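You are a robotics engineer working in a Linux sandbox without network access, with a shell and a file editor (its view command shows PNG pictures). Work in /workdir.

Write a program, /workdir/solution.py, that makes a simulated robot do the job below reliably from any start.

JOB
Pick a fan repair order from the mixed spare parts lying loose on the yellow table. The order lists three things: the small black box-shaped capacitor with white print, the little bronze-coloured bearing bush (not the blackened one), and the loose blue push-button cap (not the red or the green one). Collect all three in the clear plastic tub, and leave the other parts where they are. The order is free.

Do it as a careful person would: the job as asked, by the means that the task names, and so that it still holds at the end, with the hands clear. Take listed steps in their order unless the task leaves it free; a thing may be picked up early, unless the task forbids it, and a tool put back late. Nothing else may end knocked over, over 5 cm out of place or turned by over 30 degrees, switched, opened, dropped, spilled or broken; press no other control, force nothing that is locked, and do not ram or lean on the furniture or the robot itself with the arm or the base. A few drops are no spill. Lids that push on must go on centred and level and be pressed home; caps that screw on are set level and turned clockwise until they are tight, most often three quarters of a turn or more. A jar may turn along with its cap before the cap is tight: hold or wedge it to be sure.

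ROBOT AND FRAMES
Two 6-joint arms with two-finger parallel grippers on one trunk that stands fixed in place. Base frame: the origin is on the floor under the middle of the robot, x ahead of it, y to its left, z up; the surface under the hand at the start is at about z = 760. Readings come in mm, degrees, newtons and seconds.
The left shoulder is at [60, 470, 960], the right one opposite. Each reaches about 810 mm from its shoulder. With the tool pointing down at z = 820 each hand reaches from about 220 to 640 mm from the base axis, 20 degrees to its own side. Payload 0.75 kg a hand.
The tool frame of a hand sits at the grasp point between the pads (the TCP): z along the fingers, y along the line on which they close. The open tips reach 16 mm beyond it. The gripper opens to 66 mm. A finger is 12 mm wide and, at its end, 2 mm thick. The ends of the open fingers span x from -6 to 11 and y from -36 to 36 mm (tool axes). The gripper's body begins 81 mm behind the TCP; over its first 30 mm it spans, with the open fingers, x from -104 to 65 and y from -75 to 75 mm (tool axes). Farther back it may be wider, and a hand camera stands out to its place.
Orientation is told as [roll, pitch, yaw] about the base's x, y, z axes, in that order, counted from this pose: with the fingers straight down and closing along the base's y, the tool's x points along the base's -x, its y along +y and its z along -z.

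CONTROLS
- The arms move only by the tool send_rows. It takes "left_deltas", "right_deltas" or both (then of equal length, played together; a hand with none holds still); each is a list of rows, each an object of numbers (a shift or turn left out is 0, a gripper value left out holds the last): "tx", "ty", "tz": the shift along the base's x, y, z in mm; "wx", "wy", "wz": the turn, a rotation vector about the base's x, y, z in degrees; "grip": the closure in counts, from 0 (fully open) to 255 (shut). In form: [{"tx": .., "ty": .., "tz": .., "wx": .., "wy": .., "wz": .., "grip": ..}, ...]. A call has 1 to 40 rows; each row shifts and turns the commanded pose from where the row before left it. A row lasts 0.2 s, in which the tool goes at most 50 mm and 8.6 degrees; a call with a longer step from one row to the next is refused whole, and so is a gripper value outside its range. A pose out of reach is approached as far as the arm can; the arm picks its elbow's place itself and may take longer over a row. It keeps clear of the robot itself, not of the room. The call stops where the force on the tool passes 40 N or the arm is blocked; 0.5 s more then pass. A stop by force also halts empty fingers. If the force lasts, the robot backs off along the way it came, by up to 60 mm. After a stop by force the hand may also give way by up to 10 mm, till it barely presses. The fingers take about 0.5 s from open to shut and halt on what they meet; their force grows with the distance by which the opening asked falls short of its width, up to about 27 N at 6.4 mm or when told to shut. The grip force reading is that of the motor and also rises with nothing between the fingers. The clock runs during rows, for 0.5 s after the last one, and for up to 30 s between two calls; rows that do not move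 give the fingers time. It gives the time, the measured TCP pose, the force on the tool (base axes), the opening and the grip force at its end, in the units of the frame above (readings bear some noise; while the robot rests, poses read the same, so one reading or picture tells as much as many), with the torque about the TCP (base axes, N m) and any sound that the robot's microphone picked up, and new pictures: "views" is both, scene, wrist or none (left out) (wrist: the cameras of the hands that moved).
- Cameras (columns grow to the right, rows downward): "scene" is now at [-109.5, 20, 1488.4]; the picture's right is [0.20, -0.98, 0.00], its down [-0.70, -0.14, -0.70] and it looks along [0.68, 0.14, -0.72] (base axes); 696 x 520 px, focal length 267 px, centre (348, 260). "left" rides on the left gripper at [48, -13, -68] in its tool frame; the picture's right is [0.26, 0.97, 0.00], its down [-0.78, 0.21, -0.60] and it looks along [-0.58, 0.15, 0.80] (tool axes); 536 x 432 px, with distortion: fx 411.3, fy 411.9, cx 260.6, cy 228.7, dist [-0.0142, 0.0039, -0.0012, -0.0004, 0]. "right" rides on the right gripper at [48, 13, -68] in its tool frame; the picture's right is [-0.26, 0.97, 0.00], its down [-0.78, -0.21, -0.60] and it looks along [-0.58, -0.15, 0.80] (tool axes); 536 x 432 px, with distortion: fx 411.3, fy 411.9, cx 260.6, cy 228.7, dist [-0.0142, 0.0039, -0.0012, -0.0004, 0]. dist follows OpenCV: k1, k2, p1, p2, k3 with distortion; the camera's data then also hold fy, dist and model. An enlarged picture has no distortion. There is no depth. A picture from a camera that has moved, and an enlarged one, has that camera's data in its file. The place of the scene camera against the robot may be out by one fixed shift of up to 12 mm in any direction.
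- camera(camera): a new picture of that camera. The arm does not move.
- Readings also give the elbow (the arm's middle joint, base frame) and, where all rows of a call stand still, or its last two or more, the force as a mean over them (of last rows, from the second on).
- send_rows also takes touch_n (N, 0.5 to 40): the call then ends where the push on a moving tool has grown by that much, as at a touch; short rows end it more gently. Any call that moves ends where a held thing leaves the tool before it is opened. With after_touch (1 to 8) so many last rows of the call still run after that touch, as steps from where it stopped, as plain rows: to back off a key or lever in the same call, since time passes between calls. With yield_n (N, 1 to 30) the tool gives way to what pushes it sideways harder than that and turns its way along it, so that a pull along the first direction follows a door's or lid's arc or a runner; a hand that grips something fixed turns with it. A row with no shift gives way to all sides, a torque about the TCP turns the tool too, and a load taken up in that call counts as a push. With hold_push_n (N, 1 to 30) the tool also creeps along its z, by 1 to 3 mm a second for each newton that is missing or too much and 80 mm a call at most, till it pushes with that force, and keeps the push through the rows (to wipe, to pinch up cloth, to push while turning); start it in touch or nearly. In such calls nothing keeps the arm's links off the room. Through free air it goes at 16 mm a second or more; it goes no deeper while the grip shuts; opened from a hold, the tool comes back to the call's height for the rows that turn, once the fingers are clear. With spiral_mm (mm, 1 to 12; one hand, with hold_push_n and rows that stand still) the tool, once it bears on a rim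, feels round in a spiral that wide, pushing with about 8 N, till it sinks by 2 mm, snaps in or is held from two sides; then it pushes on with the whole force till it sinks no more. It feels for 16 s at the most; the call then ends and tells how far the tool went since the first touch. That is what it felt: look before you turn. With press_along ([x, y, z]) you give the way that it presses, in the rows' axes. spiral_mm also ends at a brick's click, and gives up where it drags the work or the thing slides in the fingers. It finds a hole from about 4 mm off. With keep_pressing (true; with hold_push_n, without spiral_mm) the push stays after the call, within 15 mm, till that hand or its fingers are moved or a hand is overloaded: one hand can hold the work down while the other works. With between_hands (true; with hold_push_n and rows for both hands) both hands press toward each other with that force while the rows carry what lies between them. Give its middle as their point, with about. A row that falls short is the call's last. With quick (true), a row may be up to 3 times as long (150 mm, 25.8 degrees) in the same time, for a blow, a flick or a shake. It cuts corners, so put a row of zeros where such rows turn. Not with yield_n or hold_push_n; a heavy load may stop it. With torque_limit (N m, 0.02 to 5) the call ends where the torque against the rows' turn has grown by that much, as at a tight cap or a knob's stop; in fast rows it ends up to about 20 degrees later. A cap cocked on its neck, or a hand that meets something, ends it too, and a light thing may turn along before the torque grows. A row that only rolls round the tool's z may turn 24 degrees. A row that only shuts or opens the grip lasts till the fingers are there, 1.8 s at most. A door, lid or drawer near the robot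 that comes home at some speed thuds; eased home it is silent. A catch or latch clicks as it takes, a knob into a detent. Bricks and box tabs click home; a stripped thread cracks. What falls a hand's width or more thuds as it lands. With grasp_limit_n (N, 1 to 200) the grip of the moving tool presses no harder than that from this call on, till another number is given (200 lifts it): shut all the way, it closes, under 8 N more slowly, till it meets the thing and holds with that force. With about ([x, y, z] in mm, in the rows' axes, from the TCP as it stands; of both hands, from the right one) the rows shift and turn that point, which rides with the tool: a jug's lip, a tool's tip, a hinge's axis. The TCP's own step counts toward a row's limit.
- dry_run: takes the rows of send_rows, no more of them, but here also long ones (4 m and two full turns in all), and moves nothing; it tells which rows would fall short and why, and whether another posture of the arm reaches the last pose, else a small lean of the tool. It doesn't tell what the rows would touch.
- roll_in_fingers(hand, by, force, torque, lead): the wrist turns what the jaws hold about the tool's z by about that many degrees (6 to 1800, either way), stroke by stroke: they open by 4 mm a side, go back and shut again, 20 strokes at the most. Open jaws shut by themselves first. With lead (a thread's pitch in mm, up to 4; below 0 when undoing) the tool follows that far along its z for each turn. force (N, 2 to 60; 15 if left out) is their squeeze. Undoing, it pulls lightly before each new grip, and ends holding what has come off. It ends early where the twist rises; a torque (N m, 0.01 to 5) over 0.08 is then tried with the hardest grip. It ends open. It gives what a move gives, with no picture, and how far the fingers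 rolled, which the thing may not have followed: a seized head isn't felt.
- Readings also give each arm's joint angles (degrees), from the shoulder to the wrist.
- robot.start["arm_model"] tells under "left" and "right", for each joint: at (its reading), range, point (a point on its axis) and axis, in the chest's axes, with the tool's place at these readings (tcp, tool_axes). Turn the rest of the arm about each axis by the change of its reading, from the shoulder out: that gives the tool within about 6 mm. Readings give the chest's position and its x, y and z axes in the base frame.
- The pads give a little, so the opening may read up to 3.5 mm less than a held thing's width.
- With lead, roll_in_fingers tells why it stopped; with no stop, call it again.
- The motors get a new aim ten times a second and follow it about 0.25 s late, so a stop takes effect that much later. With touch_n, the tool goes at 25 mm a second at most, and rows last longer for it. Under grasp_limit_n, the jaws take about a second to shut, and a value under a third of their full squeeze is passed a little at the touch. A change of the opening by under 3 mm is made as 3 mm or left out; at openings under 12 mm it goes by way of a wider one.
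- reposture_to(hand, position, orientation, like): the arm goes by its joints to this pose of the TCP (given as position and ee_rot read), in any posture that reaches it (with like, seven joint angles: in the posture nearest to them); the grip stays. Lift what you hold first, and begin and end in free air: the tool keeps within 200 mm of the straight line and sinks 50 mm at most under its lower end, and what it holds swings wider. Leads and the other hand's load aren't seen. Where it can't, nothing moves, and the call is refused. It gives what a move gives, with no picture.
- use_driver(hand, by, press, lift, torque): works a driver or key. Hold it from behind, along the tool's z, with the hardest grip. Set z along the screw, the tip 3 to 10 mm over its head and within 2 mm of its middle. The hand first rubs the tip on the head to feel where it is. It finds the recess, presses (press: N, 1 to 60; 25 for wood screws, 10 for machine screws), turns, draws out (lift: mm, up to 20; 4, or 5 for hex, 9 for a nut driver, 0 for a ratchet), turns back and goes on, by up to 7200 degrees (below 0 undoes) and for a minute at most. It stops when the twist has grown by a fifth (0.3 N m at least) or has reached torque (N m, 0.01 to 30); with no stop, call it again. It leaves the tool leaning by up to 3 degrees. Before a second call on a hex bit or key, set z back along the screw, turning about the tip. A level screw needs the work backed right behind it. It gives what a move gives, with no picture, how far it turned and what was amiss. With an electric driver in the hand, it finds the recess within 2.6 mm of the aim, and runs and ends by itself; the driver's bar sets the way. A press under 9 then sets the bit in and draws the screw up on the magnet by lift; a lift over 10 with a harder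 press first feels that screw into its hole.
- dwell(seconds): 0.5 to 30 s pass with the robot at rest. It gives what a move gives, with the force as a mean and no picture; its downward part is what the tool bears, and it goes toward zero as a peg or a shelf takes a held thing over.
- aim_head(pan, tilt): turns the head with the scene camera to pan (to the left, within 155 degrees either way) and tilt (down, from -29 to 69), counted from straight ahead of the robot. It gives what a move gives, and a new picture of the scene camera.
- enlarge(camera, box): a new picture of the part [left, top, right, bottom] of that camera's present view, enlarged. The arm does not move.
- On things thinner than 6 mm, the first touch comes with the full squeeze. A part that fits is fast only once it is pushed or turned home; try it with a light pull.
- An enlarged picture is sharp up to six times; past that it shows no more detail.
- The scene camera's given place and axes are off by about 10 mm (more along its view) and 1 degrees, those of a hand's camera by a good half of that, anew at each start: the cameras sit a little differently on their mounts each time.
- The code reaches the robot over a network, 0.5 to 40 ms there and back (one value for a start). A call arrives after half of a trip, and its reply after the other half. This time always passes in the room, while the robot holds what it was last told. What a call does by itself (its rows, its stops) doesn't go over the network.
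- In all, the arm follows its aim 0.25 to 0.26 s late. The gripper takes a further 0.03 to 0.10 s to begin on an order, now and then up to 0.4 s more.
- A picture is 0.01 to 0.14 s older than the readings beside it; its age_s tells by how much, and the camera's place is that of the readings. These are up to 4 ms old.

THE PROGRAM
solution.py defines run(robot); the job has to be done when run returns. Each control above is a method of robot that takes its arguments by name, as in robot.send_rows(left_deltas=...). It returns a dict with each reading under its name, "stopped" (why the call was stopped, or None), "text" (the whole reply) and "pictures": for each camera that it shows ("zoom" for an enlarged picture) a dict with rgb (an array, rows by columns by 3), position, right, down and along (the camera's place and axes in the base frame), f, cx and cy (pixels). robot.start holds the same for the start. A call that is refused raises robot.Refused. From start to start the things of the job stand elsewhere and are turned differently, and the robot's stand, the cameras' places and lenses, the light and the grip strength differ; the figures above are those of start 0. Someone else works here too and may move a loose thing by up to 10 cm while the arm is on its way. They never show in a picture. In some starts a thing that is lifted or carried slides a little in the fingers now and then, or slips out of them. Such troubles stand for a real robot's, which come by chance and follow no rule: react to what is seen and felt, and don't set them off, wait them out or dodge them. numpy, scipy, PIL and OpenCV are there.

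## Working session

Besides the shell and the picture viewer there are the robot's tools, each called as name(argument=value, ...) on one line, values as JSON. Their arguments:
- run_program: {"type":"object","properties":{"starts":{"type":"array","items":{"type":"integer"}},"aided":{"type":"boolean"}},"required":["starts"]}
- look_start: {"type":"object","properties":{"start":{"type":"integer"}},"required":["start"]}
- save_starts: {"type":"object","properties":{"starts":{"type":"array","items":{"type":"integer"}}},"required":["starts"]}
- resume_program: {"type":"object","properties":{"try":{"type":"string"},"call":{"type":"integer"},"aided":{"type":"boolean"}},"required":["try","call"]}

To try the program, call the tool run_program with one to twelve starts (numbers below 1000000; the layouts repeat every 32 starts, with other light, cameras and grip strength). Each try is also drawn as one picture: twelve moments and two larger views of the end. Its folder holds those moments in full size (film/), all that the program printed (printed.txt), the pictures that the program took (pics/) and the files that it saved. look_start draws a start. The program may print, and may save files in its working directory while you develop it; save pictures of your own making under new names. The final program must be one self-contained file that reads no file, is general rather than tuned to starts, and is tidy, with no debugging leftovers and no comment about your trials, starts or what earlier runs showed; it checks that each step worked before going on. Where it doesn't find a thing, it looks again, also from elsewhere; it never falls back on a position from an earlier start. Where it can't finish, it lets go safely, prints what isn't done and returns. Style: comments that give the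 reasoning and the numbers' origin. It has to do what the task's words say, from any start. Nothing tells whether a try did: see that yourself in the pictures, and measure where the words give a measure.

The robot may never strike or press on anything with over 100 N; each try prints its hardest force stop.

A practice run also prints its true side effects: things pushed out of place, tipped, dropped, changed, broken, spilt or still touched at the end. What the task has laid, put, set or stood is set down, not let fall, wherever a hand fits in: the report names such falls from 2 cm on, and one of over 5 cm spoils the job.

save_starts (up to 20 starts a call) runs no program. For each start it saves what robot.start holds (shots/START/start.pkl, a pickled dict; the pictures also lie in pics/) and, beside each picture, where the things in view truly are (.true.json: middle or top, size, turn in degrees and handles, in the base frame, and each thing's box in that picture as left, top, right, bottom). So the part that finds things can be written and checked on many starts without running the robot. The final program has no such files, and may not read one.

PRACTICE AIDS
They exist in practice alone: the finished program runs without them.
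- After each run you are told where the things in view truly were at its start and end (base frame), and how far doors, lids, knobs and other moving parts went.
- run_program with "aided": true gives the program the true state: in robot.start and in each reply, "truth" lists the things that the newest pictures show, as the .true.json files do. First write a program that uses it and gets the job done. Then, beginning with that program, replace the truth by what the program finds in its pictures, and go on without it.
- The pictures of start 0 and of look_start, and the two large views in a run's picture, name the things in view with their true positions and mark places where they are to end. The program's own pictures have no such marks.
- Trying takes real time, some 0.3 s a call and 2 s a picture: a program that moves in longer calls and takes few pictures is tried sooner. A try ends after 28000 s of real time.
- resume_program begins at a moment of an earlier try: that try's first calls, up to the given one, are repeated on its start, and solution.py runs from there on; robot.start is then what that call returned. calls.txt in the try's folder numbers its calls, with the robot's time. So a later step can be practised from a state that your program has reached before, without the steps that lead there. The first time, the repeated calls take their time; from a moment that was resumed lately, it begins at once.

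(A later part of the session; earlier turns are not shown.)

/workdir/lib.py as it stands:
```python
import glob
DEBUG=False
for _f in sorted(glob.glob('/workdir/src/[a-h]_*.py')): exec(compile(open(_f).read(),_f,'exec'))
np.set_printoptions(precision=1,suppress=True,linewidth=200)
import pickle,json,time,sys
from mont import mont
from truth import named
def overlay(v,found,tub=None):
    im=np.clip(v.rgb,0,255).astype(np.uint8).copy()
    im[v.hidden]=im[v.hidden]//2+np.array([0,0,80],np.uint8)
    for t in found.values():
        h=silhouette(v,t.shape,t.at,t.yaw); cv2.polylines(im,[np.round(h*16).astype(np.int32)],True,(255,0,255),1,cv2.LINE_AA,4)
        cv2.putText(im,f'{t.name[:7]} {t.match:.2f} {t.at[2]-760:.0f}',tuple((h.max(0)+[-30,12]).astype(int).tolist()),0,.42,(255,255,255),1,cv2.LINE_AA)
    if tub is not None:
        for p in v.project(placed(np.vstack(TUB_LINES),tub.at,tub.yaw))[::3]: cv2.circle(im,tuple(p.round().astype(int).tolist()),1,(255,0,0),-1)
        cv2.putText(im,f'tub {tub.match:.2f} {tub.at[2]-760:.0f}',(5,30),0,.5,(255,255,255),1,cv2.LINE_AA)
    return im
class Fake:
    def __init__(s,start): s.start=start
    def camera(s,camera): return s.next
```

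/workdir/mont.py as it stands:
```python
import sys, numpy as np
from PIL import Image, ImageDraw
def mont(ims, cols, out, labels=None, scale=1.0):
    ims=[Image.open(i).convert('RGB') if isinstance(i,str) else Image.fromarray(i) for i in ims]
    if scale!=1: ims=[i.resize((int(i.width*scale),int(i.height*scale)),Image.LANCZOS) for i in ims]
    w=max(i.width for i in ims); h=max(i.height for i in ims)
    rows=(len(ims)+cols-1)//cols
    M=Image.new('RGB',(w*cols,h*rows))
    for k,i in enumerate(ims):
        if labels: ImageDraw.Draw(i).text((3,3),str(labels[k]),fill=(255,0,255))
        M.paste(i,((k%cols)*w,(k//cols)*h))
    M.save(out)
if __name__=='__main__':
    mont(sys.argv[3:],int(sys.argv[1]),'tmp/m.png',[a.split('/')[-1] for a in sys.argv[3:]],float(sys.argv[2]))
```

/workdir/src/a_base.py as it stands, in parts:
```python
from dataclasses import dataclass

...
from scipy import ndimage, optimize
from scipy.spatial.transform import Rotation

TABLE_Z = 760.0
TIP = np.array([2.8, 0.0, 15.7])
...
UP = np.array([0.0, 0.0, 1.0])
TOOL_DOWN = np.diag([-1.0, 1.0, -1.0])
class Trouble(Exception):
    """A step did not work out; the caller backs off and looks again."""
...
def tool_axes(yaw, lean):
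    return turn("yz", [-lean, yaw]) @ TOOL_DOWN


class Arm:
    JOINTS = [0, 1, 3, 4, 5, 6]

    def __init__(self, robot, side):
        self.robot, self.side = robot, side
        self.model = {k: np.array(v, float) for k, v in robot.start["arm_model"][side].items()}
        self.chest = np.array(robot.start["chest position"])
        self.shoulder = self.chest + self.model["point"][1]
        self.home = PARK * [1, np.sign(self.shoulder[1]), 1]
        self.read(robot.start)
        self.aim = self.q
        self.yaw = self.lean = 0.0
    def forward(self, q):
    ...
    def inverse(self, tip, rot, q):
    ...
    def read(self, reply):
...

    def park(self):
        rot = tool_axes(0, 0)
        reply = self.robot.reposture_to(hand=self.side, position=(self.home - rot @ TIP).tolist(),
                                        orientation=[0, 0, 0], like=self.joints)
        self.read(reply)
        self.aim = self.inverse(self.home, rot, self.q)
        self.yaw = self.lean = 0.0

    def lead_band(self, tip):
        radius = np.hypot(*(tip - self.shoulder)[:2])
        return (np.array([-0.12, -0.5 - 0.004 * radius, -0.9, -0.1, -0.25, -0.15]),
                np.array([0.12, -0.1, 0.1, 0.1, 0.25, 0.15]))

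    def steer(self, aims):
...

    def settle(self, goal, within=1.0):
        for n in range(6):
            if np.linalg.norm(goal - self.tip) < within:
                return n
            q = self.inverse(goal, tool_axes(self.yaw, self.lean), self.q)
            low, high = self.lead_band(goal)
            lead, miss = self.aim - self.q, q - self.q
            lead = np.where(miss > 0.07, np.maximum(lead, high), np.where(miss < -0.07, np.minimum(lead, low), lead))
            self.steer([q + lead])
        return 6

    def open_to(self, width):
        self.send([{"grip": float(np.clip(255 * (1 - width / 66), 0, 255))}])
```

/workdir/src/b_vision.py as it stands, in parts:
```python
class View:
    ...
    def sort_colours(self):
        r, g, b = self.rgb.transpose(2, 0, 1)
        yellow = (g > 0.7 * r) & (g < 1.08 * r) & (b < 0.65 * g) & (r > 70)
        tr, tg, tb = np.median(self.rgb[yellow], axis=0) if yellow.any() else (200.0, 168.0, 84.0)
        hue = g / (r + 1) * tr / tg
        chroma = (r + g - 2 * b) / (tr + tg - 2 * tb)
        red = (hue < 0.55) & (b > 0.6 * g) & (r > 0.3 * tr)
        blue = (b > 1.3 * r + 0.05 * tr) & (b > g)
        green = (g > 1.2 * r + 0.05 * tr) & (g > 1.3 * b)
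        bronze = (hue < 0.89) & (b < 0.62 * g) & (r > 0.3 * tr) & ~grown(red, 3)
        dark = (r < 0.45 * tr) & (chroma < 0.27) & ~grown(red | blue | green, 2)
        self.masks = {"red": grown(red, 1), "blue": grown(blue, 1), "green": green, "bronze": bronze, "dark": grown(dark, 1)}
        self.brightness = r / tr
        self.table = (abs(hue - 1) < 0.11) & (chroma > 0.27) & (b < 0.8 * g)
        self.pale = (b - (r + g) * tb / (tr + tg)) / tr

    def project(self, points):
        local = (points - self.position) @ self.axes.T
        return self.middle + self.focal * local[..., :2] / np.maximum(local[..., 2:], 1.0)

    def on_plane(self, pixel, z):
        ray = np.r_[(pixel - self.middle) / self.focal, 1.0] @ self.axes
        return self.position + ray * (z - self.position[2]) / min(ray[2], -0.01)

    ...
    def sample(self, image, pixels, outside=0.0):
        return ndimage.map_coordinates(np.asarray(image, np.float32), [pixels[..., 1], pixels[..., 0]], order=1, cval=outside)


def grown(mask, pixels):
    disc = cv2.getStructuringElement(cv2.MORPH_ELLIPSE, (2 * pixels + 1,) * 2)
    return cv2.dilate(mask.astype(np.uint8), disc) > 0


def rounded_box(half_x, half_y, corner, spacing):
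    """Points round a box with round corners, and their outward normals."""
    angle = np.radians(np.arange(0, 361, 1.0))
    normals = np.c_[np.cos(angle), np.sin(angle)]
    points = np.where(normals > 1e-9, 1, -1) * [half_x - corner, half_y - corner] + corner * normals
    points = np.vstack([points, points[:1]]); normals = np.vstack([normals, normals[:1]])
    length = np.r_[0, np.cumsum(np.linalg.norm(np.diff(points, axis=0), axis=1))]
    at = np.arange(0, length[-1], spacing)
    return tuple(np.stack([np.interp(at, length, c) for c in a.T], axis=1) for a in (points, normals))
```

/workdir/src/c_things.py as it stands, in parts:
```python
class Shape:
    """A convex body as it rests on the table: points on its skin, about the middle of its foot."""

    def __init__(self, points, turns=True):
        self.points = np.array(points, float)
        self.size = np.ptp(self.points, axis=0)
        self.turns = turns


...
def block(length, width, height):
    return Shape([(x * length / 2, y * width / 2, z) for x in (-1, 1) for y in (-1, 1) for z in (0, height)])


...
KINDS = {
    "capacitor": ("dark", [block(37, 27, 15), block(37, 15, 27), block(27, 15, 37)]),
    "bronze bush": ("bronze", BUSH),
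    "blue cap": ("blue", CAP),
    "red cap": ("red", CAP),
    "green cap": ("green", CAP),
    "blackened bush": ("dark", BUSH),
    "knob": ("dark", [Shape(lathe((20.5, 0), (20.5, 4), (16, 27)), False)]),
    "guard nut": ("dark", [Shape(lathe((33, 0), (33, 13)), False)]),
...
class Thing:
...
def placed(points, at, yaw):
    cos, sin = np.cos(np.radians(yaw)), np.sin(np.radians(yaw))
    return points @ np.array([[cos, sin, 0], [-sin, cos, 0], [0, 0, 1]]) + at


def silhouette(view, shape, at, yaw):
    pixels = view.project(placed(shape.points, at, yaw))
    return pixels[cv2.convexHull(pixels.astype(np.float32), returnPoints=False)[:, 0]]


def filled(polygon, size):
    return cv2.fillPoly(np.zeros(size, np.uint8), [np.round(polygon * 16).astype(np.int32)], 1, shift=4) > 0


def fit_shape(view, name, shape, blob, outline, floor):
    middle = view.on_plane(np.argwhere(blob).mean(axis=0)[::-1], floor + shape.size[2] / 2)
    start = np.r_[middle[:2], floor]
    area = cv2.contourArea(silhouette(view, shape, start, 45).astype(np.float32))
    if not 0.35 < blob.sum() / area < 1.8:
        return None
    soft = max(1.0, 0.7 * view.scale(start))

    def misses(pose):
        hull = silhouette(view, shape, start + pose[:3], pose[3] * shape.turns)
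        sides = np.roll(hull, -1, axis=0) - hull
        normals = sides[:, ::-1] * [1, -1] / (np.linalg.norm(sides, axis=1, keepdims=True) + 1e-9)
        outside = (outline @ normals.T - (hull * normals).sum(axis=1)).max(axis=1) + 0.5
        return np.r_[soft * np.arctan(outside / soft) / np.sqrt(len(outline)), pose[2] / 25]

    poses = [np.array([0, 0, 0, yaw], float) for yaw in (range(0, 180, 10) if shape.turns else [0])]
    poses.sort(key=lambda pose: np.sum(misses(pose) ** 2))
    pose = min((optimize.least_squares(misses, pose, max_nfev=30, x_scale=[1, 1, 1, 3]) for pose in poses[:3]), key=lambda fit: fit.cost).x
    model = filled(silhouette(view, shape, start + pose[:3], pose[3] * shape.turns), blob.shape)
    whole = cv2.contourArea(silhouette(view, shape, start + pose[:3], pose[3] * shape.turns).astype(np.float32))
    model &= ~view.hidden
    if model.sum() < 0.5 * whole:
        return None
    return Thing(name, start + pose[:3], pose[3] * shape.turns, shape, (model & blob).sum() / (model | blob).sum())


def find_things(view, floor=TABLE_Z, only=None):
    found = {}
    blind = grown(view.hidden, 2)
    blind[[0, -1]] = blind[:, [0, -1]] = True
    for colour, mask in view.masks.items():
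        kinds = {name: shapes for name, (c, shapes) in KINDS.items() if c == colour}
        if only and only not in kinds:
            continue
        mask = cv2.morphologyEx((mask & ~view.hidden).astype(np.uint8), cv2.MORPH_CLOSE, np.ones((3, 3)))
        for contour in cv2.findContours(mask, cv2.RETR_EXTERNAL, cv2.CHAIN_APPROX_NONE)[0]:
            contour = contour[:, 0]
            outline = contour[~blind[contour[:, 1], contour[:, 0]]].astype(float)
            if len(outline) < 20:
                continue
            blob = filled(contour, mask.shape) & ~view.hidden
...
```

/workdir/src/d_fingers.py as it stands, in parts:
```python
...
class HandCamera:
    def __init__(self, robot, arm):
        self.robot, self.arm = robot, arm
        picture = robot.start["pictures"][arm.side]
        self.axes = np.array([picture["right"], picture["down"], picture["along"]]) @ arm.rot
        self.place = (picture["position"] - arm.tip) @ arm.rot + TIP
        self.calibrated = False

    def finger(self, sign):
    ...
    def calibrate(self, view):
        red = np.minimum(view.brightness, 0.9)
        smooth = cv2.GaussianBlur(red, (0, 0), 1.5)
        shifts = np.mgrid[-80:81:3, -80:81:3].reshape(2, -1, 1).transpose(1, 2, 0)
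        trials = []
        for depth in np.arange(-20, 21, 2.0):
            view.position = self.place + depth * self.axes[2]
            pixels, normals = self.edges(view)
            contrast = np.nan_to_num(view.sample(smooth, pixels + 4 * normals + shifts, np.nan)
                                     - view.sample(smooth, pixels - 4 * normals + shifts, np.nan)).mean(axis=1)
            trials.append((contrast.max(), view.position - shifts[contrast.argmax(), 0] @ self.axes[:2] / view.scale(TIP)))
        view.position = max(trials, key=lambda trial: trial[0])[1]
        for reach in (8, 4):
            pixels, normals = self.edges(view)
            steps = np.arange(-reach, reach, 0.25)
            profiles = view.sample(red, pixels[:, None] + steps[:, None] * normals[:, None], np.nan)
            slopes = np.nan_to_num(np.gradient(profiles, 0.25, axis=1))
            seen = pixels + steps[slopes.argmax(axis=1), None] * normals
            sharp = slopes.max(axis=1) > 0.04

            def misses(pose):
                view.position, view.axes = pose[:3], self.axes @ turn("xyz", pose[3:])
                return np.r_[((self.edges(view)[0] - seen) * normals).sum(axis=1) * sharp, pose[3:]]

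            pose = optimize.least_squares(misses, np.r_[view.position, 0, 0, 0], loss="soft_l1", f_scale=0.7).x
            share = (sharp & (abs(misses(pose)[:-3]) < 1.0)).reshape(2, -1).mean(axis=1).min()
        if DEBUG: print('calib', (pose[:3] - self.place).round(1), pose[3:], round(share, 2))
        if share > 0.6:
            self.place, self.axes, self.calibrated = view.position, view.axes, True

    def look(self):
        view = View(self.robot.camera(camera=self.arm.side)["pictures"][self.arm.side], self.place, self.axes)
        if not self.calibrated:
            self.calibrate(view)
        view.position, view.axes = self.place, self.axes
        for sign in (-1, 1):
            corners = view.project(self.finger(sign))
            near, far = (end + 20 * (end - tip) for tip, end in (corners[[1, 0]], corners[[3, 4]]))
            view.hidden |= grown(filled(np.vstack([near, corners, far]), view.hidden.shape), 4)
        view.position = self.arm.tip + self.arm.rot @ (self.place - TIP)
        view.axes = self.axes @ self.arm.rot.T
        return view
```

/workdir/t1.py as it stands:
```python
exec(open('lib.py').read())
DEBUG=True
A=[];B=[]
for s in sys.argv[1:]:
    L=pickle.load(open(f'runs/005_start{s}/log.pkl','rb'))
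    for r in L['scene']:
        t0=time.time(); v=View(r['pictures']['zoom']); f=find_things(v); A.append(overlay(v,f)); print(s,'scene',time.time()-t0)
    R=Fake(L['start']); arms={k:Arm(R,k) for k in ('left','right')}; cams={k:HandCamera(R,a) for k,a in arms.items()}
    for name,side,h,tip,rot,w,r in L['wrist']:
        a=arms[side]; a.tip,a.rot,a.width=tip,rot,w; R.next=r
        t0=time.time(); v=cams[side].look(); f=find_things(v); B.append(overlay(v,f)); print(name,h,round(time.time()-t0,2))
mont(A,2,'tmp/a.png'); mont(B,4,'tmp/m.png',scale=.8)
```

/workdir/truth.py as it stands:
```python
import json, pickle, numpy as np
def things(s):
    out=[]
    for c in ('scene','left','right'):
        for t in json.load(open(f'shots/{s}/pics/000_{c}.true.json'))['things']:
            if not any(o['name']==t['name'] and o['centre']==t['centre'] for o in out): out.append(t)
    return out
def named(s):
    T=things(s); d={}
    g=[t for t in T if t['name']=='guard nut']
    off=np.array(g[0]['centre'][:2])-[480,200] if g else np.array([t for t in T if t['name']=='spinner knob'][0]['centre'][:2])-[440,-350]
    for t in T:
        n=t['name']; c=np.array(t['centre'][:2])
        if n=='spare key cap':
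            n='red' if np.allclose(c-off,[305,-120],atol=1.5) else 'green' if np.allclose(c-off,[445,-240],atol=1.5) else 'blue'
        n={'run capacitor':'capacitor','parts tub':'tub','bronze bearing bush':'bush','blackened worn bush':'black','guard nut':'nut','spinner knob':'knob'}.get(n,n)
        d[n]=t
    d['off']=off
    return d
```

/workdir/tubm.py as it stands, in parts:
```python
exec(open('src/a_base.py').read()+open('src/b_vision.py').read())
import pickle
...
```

```bash
cd /workdir && python3 - <<'E'
p='src/c_things.py'; s=open(p).read()
a=s.index("def fit_shape")
s=s[:a].replace("(16, 27)","(14.5, 27)")+'''def fit_shape(view, name, shape, blob, outline, floor):
    start = np.r_[view.on_plane(np.argwhere(blob).mean(axis=0)[::-1], floor + shape.size[2] / 2)[:2], floor]
    if not 0.35 < blob.sum() / area(silhouette(view, shape, start, 45)) < 1.8:
        return None
    soft = max(1.0, 0.7 * view.scale(start))

    def misses(pose):
        hull = silhouette(view, shape, start + pose[:3], pose[3] * shape.turns)
        sides = np.roll(hull, -1, axis=0) - hull
        normals = sides[:, ::-1] * [1, -1] / (np.linalg.norm(sides, axis=1, keepdims=True) + 1e-9)
        outside = (outline @ normals.T - (hull * normals).sum(axis=1)).max(axis=1) + 0.5
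        return np.r_[soft * np.arctan(outside / soft) / np.sqrt(len(outline)), pose[2] / 25]

    poses = [np.array([0, 0, 0, yaw], float) for yaw in (range(0, 180, 10) if shape.turns else [0])]
    poses.sort(key=lambda pose: np.sum(misses(pose) ** 2))
    fits = [optimize.least_squares(misses, pose, max_nfev=30, x_scale=[1, 1, 1, 3]) for pose in poses[:3]]
    pose = min(fits, key=lambda fit: fit.cost).x
    at, yaw = start + pose[:3], pose[3] * shape.turns
    hull = silhouette(view, shape, at, yaw)
    model = filled(hull, blob.shape) & ~view.hidden
    overlap = (model & blob).sum() / (model | blob).sum()
    unseen = max(0.0, 1 - model.sum() / area(hull))
    unusual = shape is not KINDS[name][1][0]
    return Thing(name, at, yaw, shape, overlap - 0.4 * unseen - 0.05 * unusual)


def find_things(view, floor=TABLE_Z):
    found = []
    blind = grown(view.hidden, 2)
    blind[[0, -1]] = blind[:, [0, -1]] = True
    for colour, mask in view.masks.items():
        mask = cv2.morphologyEx((mask & ~view.hidden).astype(np.uint8), cv2.MORPH_CLOSE, np.ones((3, 3)))
        for contour in cv2.findContours(mask, cv2.RETR_EXTERNAL, cv2.CHAIN_APPROX_NONE)[0]:
            scale = view.scale(view.on_plane(contour[:, 0].mean(axis=0), floor))
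            if not max(30, 50 * scale ** 2) < area(contour) < 6000 * scale ** 2:
                continue
            blob = filled(contour, mask.shape)
            if colour == "dark":
                blob &= grown(~grown(~blob & ~view.hidden, int(3.3 * scale)), int(4.3 * scale))
            around = grown(blob, 6) & ~grown(blob, 3) & ~blind
            if view.table[around].sum() <= 0.5 * around.sum():
                continue
            blob = filled(cv2.convexHull(cv2.findNonZero(blob.astype(np.uint8))), mask.shape) & ~view.hidden
            outline = np.argwhere(blob & grown(~blob, 1) & ~blind)[:, ::-1]
            if len(outline) < 15:
                continue
            fits = [fit_shape(view, name, shape, blob, outline[::1 + len(outline) // 120], floor)
                    for name, (own, shapes) in KINDS.items() if own == colour for shape in shapes]
            if DEBUG and any(f and f.match > .6 for f in fits): print(colour, contour.mean(0).round(), [(f.name[:5], f'{f.match:.2f} {f.at[2] - floor:.0f}') for f in fits if f and f.match > .6])
            best = max(filter(None, fits), key=lambda thing: thing.match, default=None)
            if best and best.match > 0.6:
                found.append(best)
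    return found


TUB_LINES = [np.c_[line, np.full(len(line), z)] for line, z in
             ((rounded_box(57.5, 79.5, 18, 1.5), 40), (rounded_box(48, 70, 14, 3), 2), (rounded_box(40, 62, 9, 3), 2))]


def find_tub(view, middle, reach, yaws, rises=(0,), cell=1.5):
    scale = view.scale(middle)
    ridge = cv2.morphologyEx(view.pale, cv2.MORPH_TOPHAT, np.ones((int(10 * scale),) * 2, np.uint8))
    ridge = cv2.dilate(np.clip(ridge / 0.08 - 0.25, 0, 1), np.ones((int(0.7 * scale) * 2 + 1,) * 2, np.uint8))
    ridge = cv2.GaussianBlur(ridge, (0, 0), 0.8 * scale)
    seen = (cv2.blur(view.table.astype(np.float32), (int(14 * scale),) * 2) > 0.3) & ~view.hidden & ~view.masks["dark"]
    evidence = (ridge - 0.3) * seen
    side = int(102 / cell)
    half = side + int(reach / cell)
    grid = np.mgrid[-half:half + 1, -half:half + 1, :1][..., 0].transpose(1, 2, 0) * cell + middle
    trials = []
    for rise in rises:
        planes = [view.sample(evidence, view.project(grid + (rise + line[0, 2]) * UP)) for line in TUB_LINES]
        for yaw in yaws:
            score = 0
            for line, plane in zip(TUB_LINES, planes):
                stencil = np.zeros((2 * side + 1,) * 2, np.float32)
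                np.add.at(stencil, tuple(np.round(placed(line, 0, yaw)[:, :2] / cell + side).astype(int).T), 1)
                score = score + cv2.matchTemplate(plane, stencil, cv2.TM_CCORR)
            row, column = np.unravel_index(score.argmax(), score.shape)
            trials.append((score.max(), grid[row + side, column + side] + rise * UP, yaw))
    score, at, yaw = max(trials, key=lambda trial: trial[0])
    if DEBUG: DEBUG_IM.append(evidence)
    return Thing("tub", at, yaw, None, score / sum(map(len, TUB_LINES)))
'''
s=s.replace('''def filled(''','''def area(polygon):
    return cv2.contourArea(polygon.astype(np.float32))


def filled(''')
open(p,'w').write(s)
p='src/b_vision.py'; s=open(p).read()
a=s.index("def rounded_box")
s=s[:a]+'''def rounded_box(half_x, half_y, corner, spacing):
    angles = np.radians(np.arange(0.5, 361))
    normals = np.c_[np.cos(angles), np.sin(angles)]
    points = np.sign(normals) * [half_x - corner, half_y - corner] + corner * normals
    length = np.r_[0, np.cumsum(np.linalg.norm(np.diff(points, axis=0), axis=1))]
    return np.stack([np.interp(np.arange(0, length[-1], spacing), length, c) for c in points.T], axis=1)
'''
s=s.replace("self.pale = (b - (r + g) * tb / (tr + tg)) / tr","self.pale = np.float32((b - (r + g) * tb / (tr + tg)) / tr)")
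open(p,'w').write(s)
p='src/d_fingers.py'; s=open(p).read()
s=s.replace("        self.calibrated = False\n","        self.trust = 0.0\n        self.calibrate(View(picture, self.place, self.axes))\n")
s=s.replace("if share > 0.6:","if share > max(self.trust, 0.5):").replace("self.calibrated = view.position, view.axes, True","self.trust = view.position, view.axes, share").replace("if not self.calibrated:","if self.trust < 0.9:")
open(p,'w').write(s)
s=open('lib.py').read().replace("for t in found.values()","for t in found").replace("DEBUG=False","DEBUG=False; DEBUG_IM=[]"); open('lib.py','w').write(s)
E
python3 t1.py 3 4 10 20 23 | cut -c1-230 | grep  "^dark.*capac"
cat > t4.py <<'E'
exec(open('lib.py').read())
A=[];B=[]
for s in (3,4,10,20,23):
    L=pickle.load(open(f'runs/005_start{s}/log.pkl','rb')); T=named(s)['tub']; best=[]
    for r in L['scene']:
        t0=time.time(); v=View(r['pictures']['zoom']); m=v.on_plane(np.array([348,260]),760); t=find_tub(v,m,260,range(0,180,4),cell=2); t=find_tub(v,t.at,6,t.yaw+np.arange(-3,3.1,1),cell=1); print(s,'scene',round(time.time()-t0,1),t.at-T['centre'],t.yaw,T['yaw']%180,round(t.match,2)); best.append(t)
    t=max(best,key=lambda t:t.match)
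    R=Fake(L['start']); arms={k:Arm(R,k) for k in ('left','right')}; cams={k:HandCamera(R,a) for k,a in arms.items()}
    for name,side,h,tip,rot,w,r in L['wrist']:
        if name!='parts tub': continue
        a=arms[side]; a.tip,a.rot,a.width=tip,rot,w; R.next=r
        v=cams[side].look();t0=time.time(); DEBUG=True; q=find_tub(v,t.at,30,t.yaw+np.arange(-6,6.1,2),np.arange(-12,13,3)); DEBUG=False; B.append(overlay(v,[],q)); B.append(np.dstack([np.uint8((DEBUG_IM[-1]+.3)*255)]*3)); print('  ',h,round(time.time()-t0,2),q.at-t.at,q.yaw-t.yaw,round(q.match,2))
mont(B,4,'tmp/m.png',scale=.7)
E
python3 t4.py
```

```text
dark [[137. 382.]] [('capac', '0.91 -2'), ('capac', '0.78 -1'), ('knob', '0.74 -2')]
dark [[397. 304.]] [('capac', '0.75 1'), ('capac', '0.66 0'), ('capac', '0.64 -0'), ('knob', '0.95 -1')]
dark [[689. 386.]] [('capac', '0.61 -0')]
dark [[298. 141.]] [('capac', '0.95 0'), ('capac', '0.76 8'), ('capac', '0.79 1'), ('knob', '0.77 -2')]
dark [[283. 129.]] [('capac', '0.94 0'), ('capac', '0.73 8'), ('capac', '0.85 6'), ('knob', '0.78 -4')]
dark [[417. 419.]] [('capac', '0.88 -3'), ('capac', '0.84 0'), ('capac', '0.69 0'), ('knob', '0.70 -1')]
dark [[414. 250.]] [('capac', '0.78 0'), ('capac', '0.69 -0'), ('capac', '0.74 0'), ('knob', '0.92 -2')]
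dark [[180. 373.]] [('capac', '0.74 1'), ('capac', '0.72 -0'), ('capac', '0.71 -4'), ('knob', '0.92 -7')]
dark [[284. 132.]] [('capac', '0.92 -3'), ('capac', '0.65 -6'), ('capac', '0.69 5'), ('knob', '0.81 -5')]
dark [[164. 404.]] [('capac', '0.85 1'), ('capac', '0.69 -2'), ('capac', '0.70 -5'), ('knob', '0.76 3')]
dark [[274. 107.]] [('capac', '0.93 -4'), ('knob', '0.78 -8')]
dark [[512. 181.]] [('capac', '0.78 -8'), ('capac', '0.73 -9'), ('capac', '0.70 8'), ('knob', '0.72 5')]
dark [[423. 226.]] [('capac', '0.73 5'), ('capac', '0.60 -0')]
dark [[404. 283.]] [('capac', '0.75 1'), ('capac', '0.69 1'), ('capac', '0.63 -0'), ('knob', '0.94 2')]
dark [[202. 254.]] [('capac', '0.96 1'), ('capac', '0.79 2'), ('capac', '0.71 -1'), ('knob', '0.73 -0')]
dark [[270. 131.]] [('capac', '0.88 0'), ('capac', '0.64 -3'), ('capac', '0.73 3'), ('knob', '0.68 -2')]
dark [[244. 114.]] [('capac', '0.94 -9'), ('capac', '0.66 -6'), ('capac', '0.66 -3'), ('knob', '0.78 -13')]
dark [[303. 278.]] [('capac', '0.61 5'), ('capac', '0.67 6'), ('capac', '0.76 2'), ('knob', '0.82 2'), ('guard', '0.77 1')]
dark [[387. 421.]] [('capac', '0.66 1'), ('guard', '0.75 0')]
dark [[496. 327.]] [('capac', '0.96 1'), ('capac', '0.87 2'), ('capac', '0.67 1'), ('knob', '0.75 -1')]
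dark [[433. 210.]] [('capac', '0.72 1'), ('capac', '0.67 0'), ('capac', '0.64 -0'), ('knob', '0.95 1')]
dark [[315. 313.]] [('capac', '0.75 5'), ('capac', '0.66 0'), ('capac', '0.76 4'), ('knob', '0.92 -6')]
dark [[255. 135.]] [('capac', '0.88 -1'), ('capac', '0.69 3'), ('capac', '0.72 17'), ('knob', '0.77 -13')]
dark [[318. 339.]] [('capac', '0.74 8'), ('capac', '0.68 2'), ('capac', '0.72 -3'), ('knob', '0.91 -8')]
dark [[ 53. 270.]] [('capac', '0.91 1'), ('capac', '0.77 0'), ('capac', '0.71 -2'), ('knob', '0.77 -0')]
dark [[189. 197.]] [('capac', '0.73 1'), ('capac', '0.62 0'), ('capac', '0.68 -0'), ('knob', '0.95 -1')]
dark [[614. 270.]] [('capac', '0.92 1'), ('capac', '0.75 0'), ('capac', '0.74 -1'), ('knob', '0.79 -1')]
dark [[280. 119.]] [('capac', '0.92 -3'), ('capac', '0.70 0'), ('capac', '0.84 17'), ('knob', '0.81 -5')]
dark [[ 91. 322.]] [('capac', '0.96 -6'), ('capac', '0.64 5'), ('knob', '0.60 -1')]
dark [[43. 37.]] [('capac', '0.69 8'), ('capac', '0.74 9'), ('capac', '0.74 8')]
3 scene 0.2 [-21.7   0.6 -20. ] 176.0 177.0 0.5
3 scene 0.2 [-19.9  31.3 -20. ] 176.0 177.0 0.06
   130 0.24 [13.5  4.5  6. ] 0.0 0.48
   60 0.24 [16.5  3.   6. ] 0.0 0.22
4 scene 0.2 [ 186.4 -565.5  -20. ] 153.0 169.0 0.02
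4 scene 0.2 [ -5.5   8.8 -20. ] 168.0 169.0 0.5
   130 0.24 [  4.5 -12.    3. ] -2.0 0.46
   60 0.25 [  3. -12.   3.] -2.0 0.22
10 scene 0.2 [ 11.2 -36.  -20. ] 26.0 26.0 0.14
10 scene 0.2 [ -6.2   0.4 -20. ] 26.0 26.0 0.38
   130 0.23 [27.  9.  6.] 4.0 0.1
   60 0.22 [27.   4.5  0. ] 4.0 0.03
20 scene 0.2 [ 18.8  -0.8 -20. ] 65.0 63.0 0.38
20 scene 0.2 [-309.8  574.6  -20. ] 130.0 63.0 0.0
   130 0.24 [-19.5  -6.    3. ] -2.0 0.52
   60 0.23 [-18.   -4.5   3. ] -2.0 0.21
23 scene 0.2 [-354.3 -257.9  -20. ] 1.0 97.0 0.06
23 scene 0.2 [  1.2  19.  -20. ] 97.0 97.0 0.29
   130 0.22 [ -6.  -16.5   6. ] 0.0 0.43
   60 0.23 [ -1.5 -18.    3. ] 2.0 0.2
```

View /workdir/tmp/m.png

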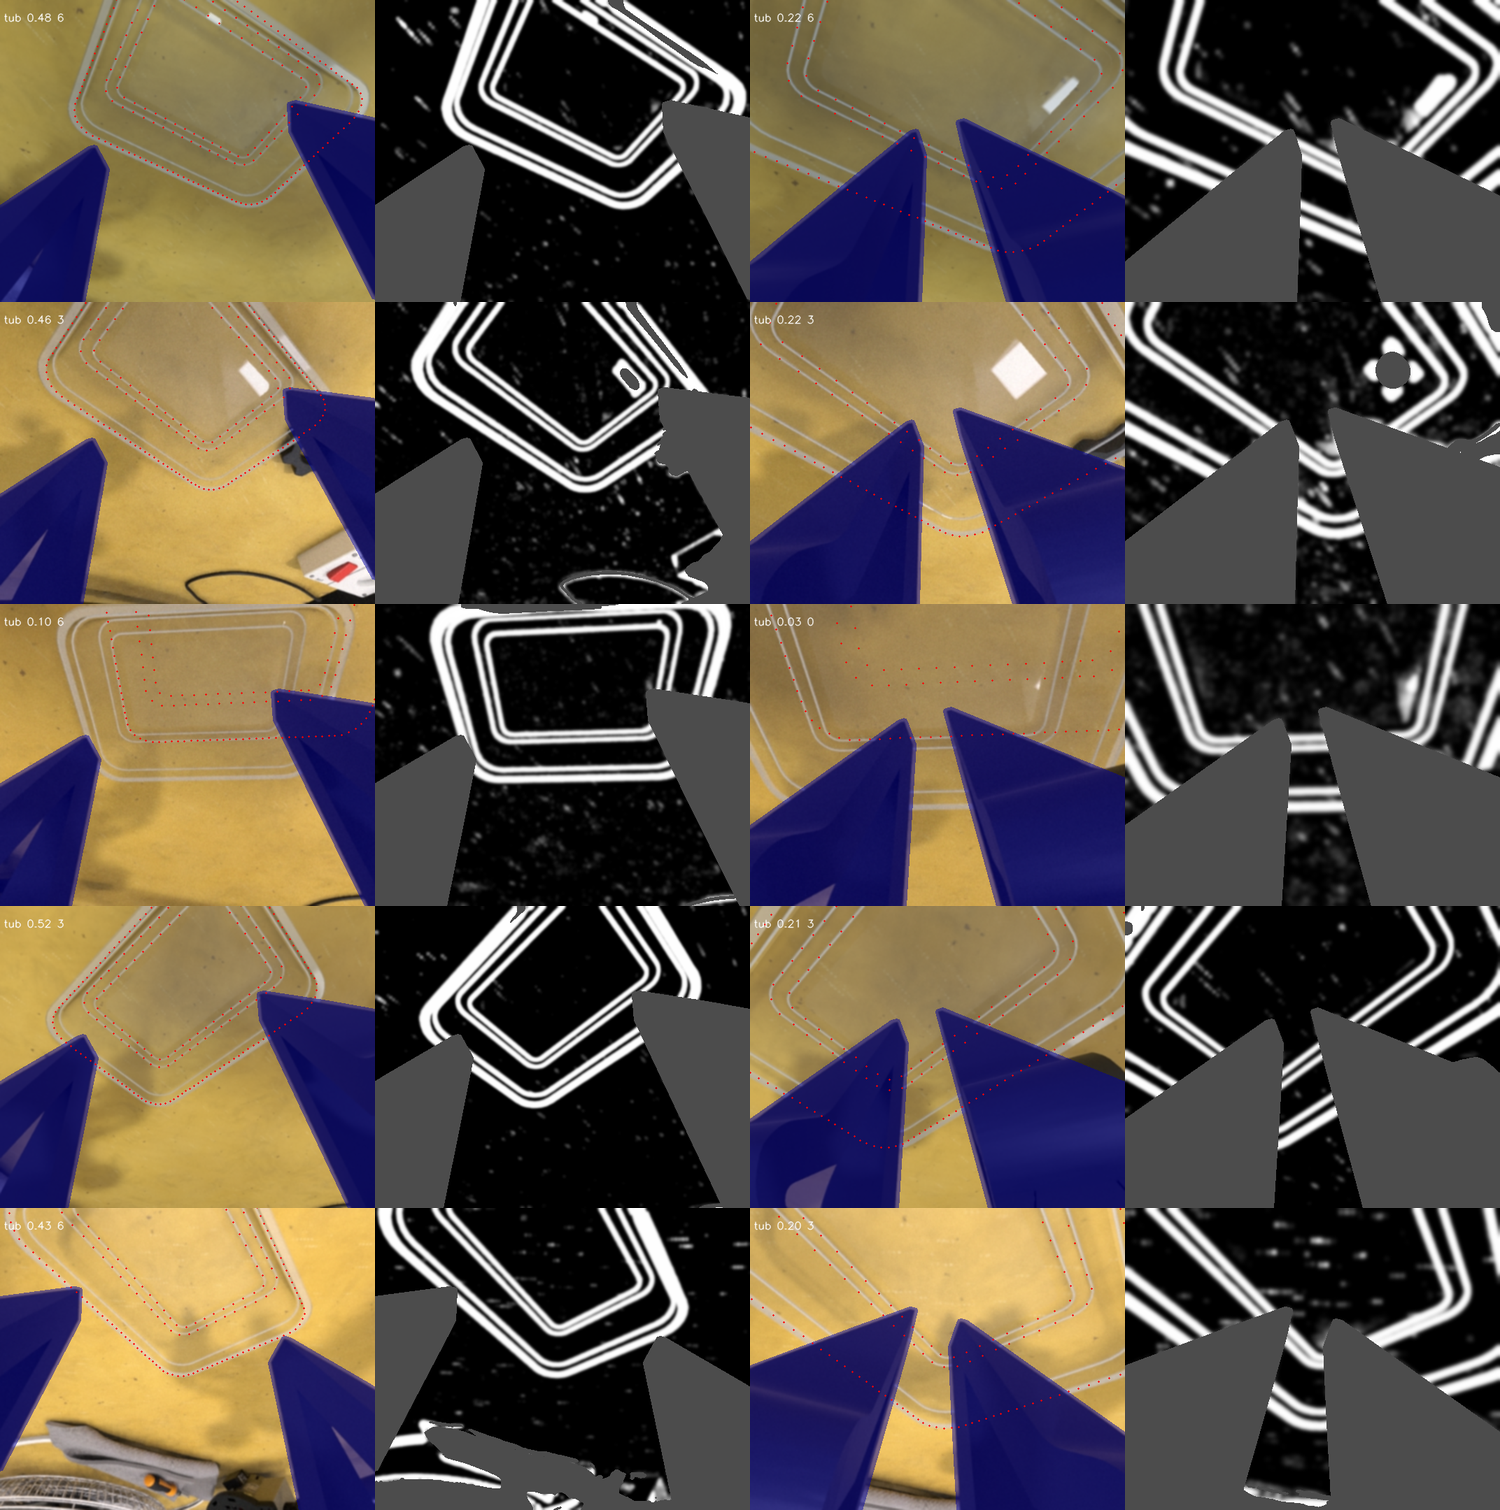

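```bash
cd /workdir && python3 - <<'E'
p='src/c_things.py'; s=open(p).read()
s=s.replace("            if DEBUG and any(f and f.match > .6 for f in fits): print(colour, contour.mean(0).round(), [(f.name[:5], f'{f.match:.2f} {f.at[2] - floor:.0f}') for f in fits if f and f.match > .6])\n","")
a=s.index("def find_tub")
s=s[:a]+'''def line_evidence(view, scale):
    ridge = cv2.morphologyEx(view.pale, cv2.MORPH_TOPHAT, np.ones((int(10 * scale),) * 2, np.uint8))
    ridge = cv2.dilate(np.clip(ridge / 0.08 - 0.25, 0, 1), np.ones((int(0.7 * scale) * 2 + 1,) * 2, np.uint8))
    ridge = cv2.GaussianBlur(ridge, (0, 0), 0.8 * scale)
    seen = cv2.blur(view.table.astype(np.float32), (int(14 * scale),) * 2) > 0.3
    seen &= ~view.hidden & ~view.masks["dark"]
    return (ridge - 0.3) * seen, seen


def find_tub(views, middle, reach, yaws, rises=(0,), cell=1.5):
    maps = [(view, *line_evidence(view, view.scale(middle))) for view in views]
    side = int(102 / cell)
    half = side + int(reach / cell)
    grid = np.mgrid[-half:half + 1, -half:half + 1, :1][..., 0].transpose(1, 2, 0) * cell + middle
    trials = []
    for rise in rises:
        planes = [sum(view.sample(evidence, view.project(grid + (rise + line[0, 2]) * UP)) for view, evidence, _ in maps)
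                  for line in TUB_LINES]
        for yaw in yaws:
            score = 0
            for line, plane in zip(TUB_LINES, planes):
                stencil = np.zeros((2 * side + 1,) * 2, np.float32)
                np.add.at(stencil, tuple(np.round(placed(line, 0, yaw)[:, :2] / cell + side).astype(int).T), 1)
                score = score + cv2.matchTemplate(plane, stencil, cv2.TM_CCORR)
            row, column = np.unravel_index(score.argmax(), score.shape)
            trials.append((score.max(), grid[row + side, column + side] + rise * UP, yaw))
    score, at, yaw = max(trials, key=lambda trial: trial[0])
    points = placed(np.vstack(TUB_LINES), at, yaw)
    count = sum(view.sample(seen, view.project(points)).sum() for view, _, seen in maps)
    return Thing("tub", at, yaw, None, score / max(count, 0.2 * len(points)))
'''
s=s.replace('''    def __init__(self, points, turns=True):
        self.points = np.array(points, float)
        self.size = np.ptp(self.points, axis=0)
        self.turns = turns
''','''    def __init__(self, points, turns=True, tabs=(0, 0)):
        self.points = np.array(points, float)
        self.size = np.ptp(self.points, axis=0)
        self.turns, self.tabs = turns, np.array(tabs)
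''').replace('''    return Shape([(x * length / 2, y * width / 2, z) for x in (-1, 1) for y in (-1, 1) for z in (0, height)])''','''    corners = [(x * length / 2, y * width / 2, z) for x in (-1, 1) for y in (-1, 1) for z in (0, height)]
    return Shape(corners, tabs=(8 * (length == 27), 8 * (width == 27)))''')
open(p,'w').write(s)
p='src/d_fingers.py'; s=open(p).read()
s=s.replace("        if DEBUG: print('calib', (pose[:3] - self.place).round(1), pose[3:], round(share, 2))\n","")
open(p,'w').write(s)
p='src/a_base.py'; s=open(p).read()
a=s.index("    def park"); b=s.index("    def lead_band")
s=s[:a]+'''    def jump(self, tip, yaw=0.0, lean=0.0):
        rot = tool_axes(yaw, lean)
        angles = Rotation.from_matrix(rot @ TOOL_DOWN).as_euler("xyz", degrees=True)
        reply = self.robot.reposture_to(hand=self.side, position=(tip - rot @ TIP).tolist(),
                                        orientation=angles.tolist(), like=self.joints)
        self.read(reply)
        if reply["stopped"]:
            raise Trouble(reply["stopped"])
        self.aim = self.inverse(tip, rot, self.q)
        self.yaw, self.lean = yaw, lean

'''+s[b:]
a=s.index("    def settle"); b=s.index("    def open_to")
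s=s[:a]+'''    def fine_step(self, shift):
        step = np.zeros(6)
        step[self.FINE] = np.linalg.solve(self.forward(self.q)[2][:3, self.FINE], shift)
        return step

    def nudge(self, goal):
        for _ in range(4):
            miss = goal - self.tip
            miss[2] = min(miss[2], 0.0)
            if np.linalg.norm(miss[:2]) < 0.8 and miss[2] > -1.5:
                return
            step, lead = self.fine_step(miss), self.aim - self.q
            low, high = self.lead_band(goal)
            low[1] = 0.0
            lead = np.where(step > 0.05, np.maximum(lead, high), np.where(step < -0.05, np.minimum(lead, low), lead))
            self.steer([self.q + step + lead])

    def touch_down(self, lowest):
        heights = [self.tip[2]]
        while self.tip[2] > lowest:
            self.steer([self.aim + self.fine_step(-2 * UP)])
            heights.append(self.tip[2])
            if len(heights) > 2 and heights[-3] - heights[-1] < 1.6:
                relief = np.zeros(6)
                relief[1] = self.fine_step(8 * UP)[1]
                self.steer([self.aim + relief])
                return
        raise Trouble("the fingers met nothing where the table should be")

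'''+s[b:]
s=s.replace("    JOINTS = [0, 1, 3, 4, 5, 6]\n","    JOINTS = [0, 1, 3, 4, 5, 6]\n    FINE = [0, 1, 4]\n")
s=s.rstrip('\n')+'\n'
open(p,'w').write(s)
E
cat > src/e_plan.py <<'E'


WRIST = 216.0
RELAY_COST = 25.0


@dataclass
class Plan:
    cost: float
    arm: Arm
    at: np.ndarray
    yaw: float
    lean: float
    opening: float
    room: float = 0.0


def apart(a, b):
    return np.linalg.norm((a - b)[..., :2], axis=-1)


def wrapped(degrees, period=360):
    return (degrees + period / 2) % period - period / 2


def heading(yaw):
    return np.array([np.cos(np.radians(yaw)), np.sin(np.radians(yaw)), 0.0])


def bearing(arm, at):
    return np.degrees(np.arctan2(*(at - arm.shoulder)[1::-1]))


def posts_of(thing):
    """Rows of x, y, radius and height."""
    if thing.name == "tub":
        rings = [(TUB_LINES[0][::4], 3, 40), (TUB_LINES[1][::2], 0, 12)]
    elif thing.shape.turns:
        half = thing.shape.size[:2] / 2 + thing.shape.tabs - 4
        grid = [(x, y, 0) for x in np.linspace(-half[0], half[0], 5) for y in np.linspace(-half[1], half[1], 5)]
        rings = [(np.array(grid), 4.5, thing.shape.size[2])]
    else:
        rings = [(np.zeros((1, 3)), thing.shape.size[0] / 2, thing.shape.size[2])]
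    return np.vstack([np.c_[placed(points, thing.at, thing.yaw)[:, :2], np.tile([radius, top], (len(points), 1))]
                      for points, radius, top in rings])


def hand_points(opening, load=0.0):
    fingers = [(x, sign * (opening / 2 + y), -h) for h in (0, 9, 18, 27, 36, 45, 56) for sign in (-1, 1)
               for x in (-5.5 - 0.35 * h, 0, 5.5 + 0.21 * h) for y in (0, 2 + 0.45 * h)]
    camera = [(x, y, z) for x, z in ((35, -76), (48, -70), (60, -78)) for y in (-24, -8, 8, 24)]
    body = [(x, y, -97) for x in (-107, 62) for y in range(-75, 76, 15)]
    held = [(x, y * (opening / 2 - 5), 0) for x in (-load, load) for y in (-1, 0, 1) if load]
    return np.array(fingers + camera + body + held)


def clearance(points, posts):
    beside = distance.cdist(points[:, :2], posts[:, :2]) - posts[:, 2]
    above = points[:, 2:] - TABLE_Z - posts[:, 3]
    return np.maximum(beside, above).min(initial=50.0)


def stance_cost(arm, at, yaw, lean):
    reach = apart(at - WRIST * np.sin(np.radians(lean)) * heading(yaw), arm.shoulder)
    swing = abs(wrapped(yaw - bearing(arm, at)))
    if not 220 < reach < 580 or swing > 115:
        return np.inf
    return 0.03 * swing + 0.1 * lean + 0.006 * lean ** 2 + 0.02 * max(0.0, reach - 545) ** 2


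def cheapest(plans, posts, wanted, load=0.0):
    best = None
    for plan in sorted(plans, key=lambda plan: plan.cost):
        if plan.cost >= (best.cost if best else np.inf):
            break
        points = hand_points(plan.opening, load) @ tool_axes(plan.yaw, plan.lean).T + plan.at
        plan.room = clearance(points, posts[apart(posts, plan.at[[0, 1, 2, 2]]) < 160])
        plan.cost += 25 * max(0.0, 1 - plan.room / wanted) ** 1.5 * 2
        if plan.room > 0 and (not best or plan.cost < best.cost):
            best = plan
    return best


def plan_grasp(arm, thing, posts):
    shape, radial = thing.shape, bearing(arm, thing.at)
    if shape.turns:
        grips = [(thing.yaw + 90 * (axis + 1) + half, shape.size[axis] + 2 * shape.tabs[axis], 2 * shape.tabs[axis])
                 for axis in (0, 1) for half in (0, 180)]
    else:
        grips = [(radial + swing, shape.size[0], 0) for swing in range(-105, 106, 15)]
    plans = []
    for (yaw, width, awkward), lean, spare in product(grips, (0, 7, 14, 20, 25, 30, 35), (18, 10)):
        yaw = radial + wrapped(yaw - radial)
        sight = thing.at + np.linspace([15, 0, -28], [45, 0, -84], 8) @ tool_axes(yaw, lean).T
        cost = stance_cost(arm, thing.at, yaw, lean) + awkward + 0.5 * (18 - spare) + 0.15 * lean
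        plans.append(Plan(cost + 6 * (clearance(sight, posts) < 8), arm, thing.at, yaw, lean, width + spare))
    return cheapest(plans, posts, 12)


def plan_set_down(arm, spots, posts, width, wanted):
    plans = [Plan(cost + stance_cost(arm, at, bearing(arm, at) + swing, lean), arm, at, bearing(arm, at) + swing, lean, width + 10)
             for (at, cost), swing, lean in product(spots, (-25, 0, 25), (0, 8, 15, 21, 26, 31, 36, 42))]
    return cheapest(plans, posts, wanted, 22 if width > 22 else 8)


def tub_spots(tub):
    return [(placed(np.array([x, y, drop]), tub.at, tub.yaw), 0.03 * np.hypot(x, y) + 2.5 * drop)
            for x in range(-32, 33, 8) for y in range(-56, 57, 8) for drop in (0, 15)]


def relay_spots(taker, tub):
    spots = [np.array([x, y, TABLE_Z]) for x in range(250, 500, 15) for y in range(-150, 151, 15)]
    return [(at, 0.1 * max(0.0, apart(at, taker.shoulder) - 520)) for at in spots if not inside(tub, at, 25)]


def inside(tub, at, margin=0.0):
    return bool(np.all(abs(placed(at - tub.at, 0, -tub.yaw)[:2]) < np.array([52, 74]) + margin))
E
sed -i 's/^from dataclasses import dataclass/from dataclasses import dataclass\nfrom itertools import product/; s/^from scipy.spatial.transform import Rotation/from scipy.spatial import distance\nfrom scipy.spatial.transform import Rotation/' src/a_base.py
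cat > t5.py <<'E'
exec(open('lib.py').read())
NM={'capacitor':'capacitor','bush':'bronze bush','blue':'blue cap','red':'red cap','green':'green cap','black':'blackened bush','knob':'knob','nut':'guard nut','tub':'tub'}
for s in range(32):
    N=named(s); R=Fake(pickle.load(open(f'shots/{s}/start.pkl','rb'))); arms=[Arm(R,k) for k in ('left','right')]
    T={n:Thing(n,np.r_[N[k]['centre'][:2],760],N[k]['yaw'],KINDS[n][1][0] if n!='tub' else None,1) for k,n in NM.items() if k in N}
    out=f"{s:2} d={min(apart(T['tub'].at,a.shoulder) for a in arms):.0f}"; t0=time.time()
    for n in ('capacitor','bronze bush','blue cap'):
        posts=np.vstack([posts_of(t) for k,t in T.items() if k!=n]); w=T[n].shape.size[0]
        P=[plan_set_down(a,tub_spots(T['tub']),posts,w,12) for a in arms]; G=[plan_grasp(a,T[n],posts) for a in arms]
        c=[p.cost if p else np.inf for p in P]; tot=[(g.cost if g else np.inf)+min(c[i],RELAY_COST+c[1-i]) for i,g in enumerate(G)]; i=int(np.argmin(tot)); j=i if c[i]<=RELAY_COST+c[1-i] else 1-i
        g,p=G[i],P[j]
        if not p or not g: out+=' | FAIL'; continue
        out+=f" | {g.arm.side[0]} sw{wrapped(g.yaw-bearing(g.arm,g.at)):4.0f} l{g.lean:2} o{g.opening:2.0f} r{g.room:2.0f} {'>' if i==j else 'R'} l{p.lean:2} r{p.room:2.0f} R{apart(p.at-WRIST*np.sin(np.radians(p.lean))*heading(p.yaw),p.arm.shoulder):.0f} z{p.at[2]-760:.0f} c{p.cost:2.0f}"
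        T[n].at=p.at; T[n].yaw=p.yaw+90
    print(out,round(time.time()-t0,1))
E
python3 t5.py
```

```text
 0 d=608 | r sw  21 l 0 o55 r46 > l15 r10 R560 z0 c13 | l sw   0 l 0 o33 r31 > l31 r 9 R548 z0 c17 | l sw   0 l 0 o32 r50 > l21 r 6 R560 z0 c28 2.6Traceback (most recent call last):
  File "/workdir/t5.py", line 8, in <module>
    posts=np.vstack([posts_of(t) for k,t in T.items() if k!=n]); w=T[n].shape.size[0]
                                                                   ~^^^
KeyError: 'bronze bush'
```

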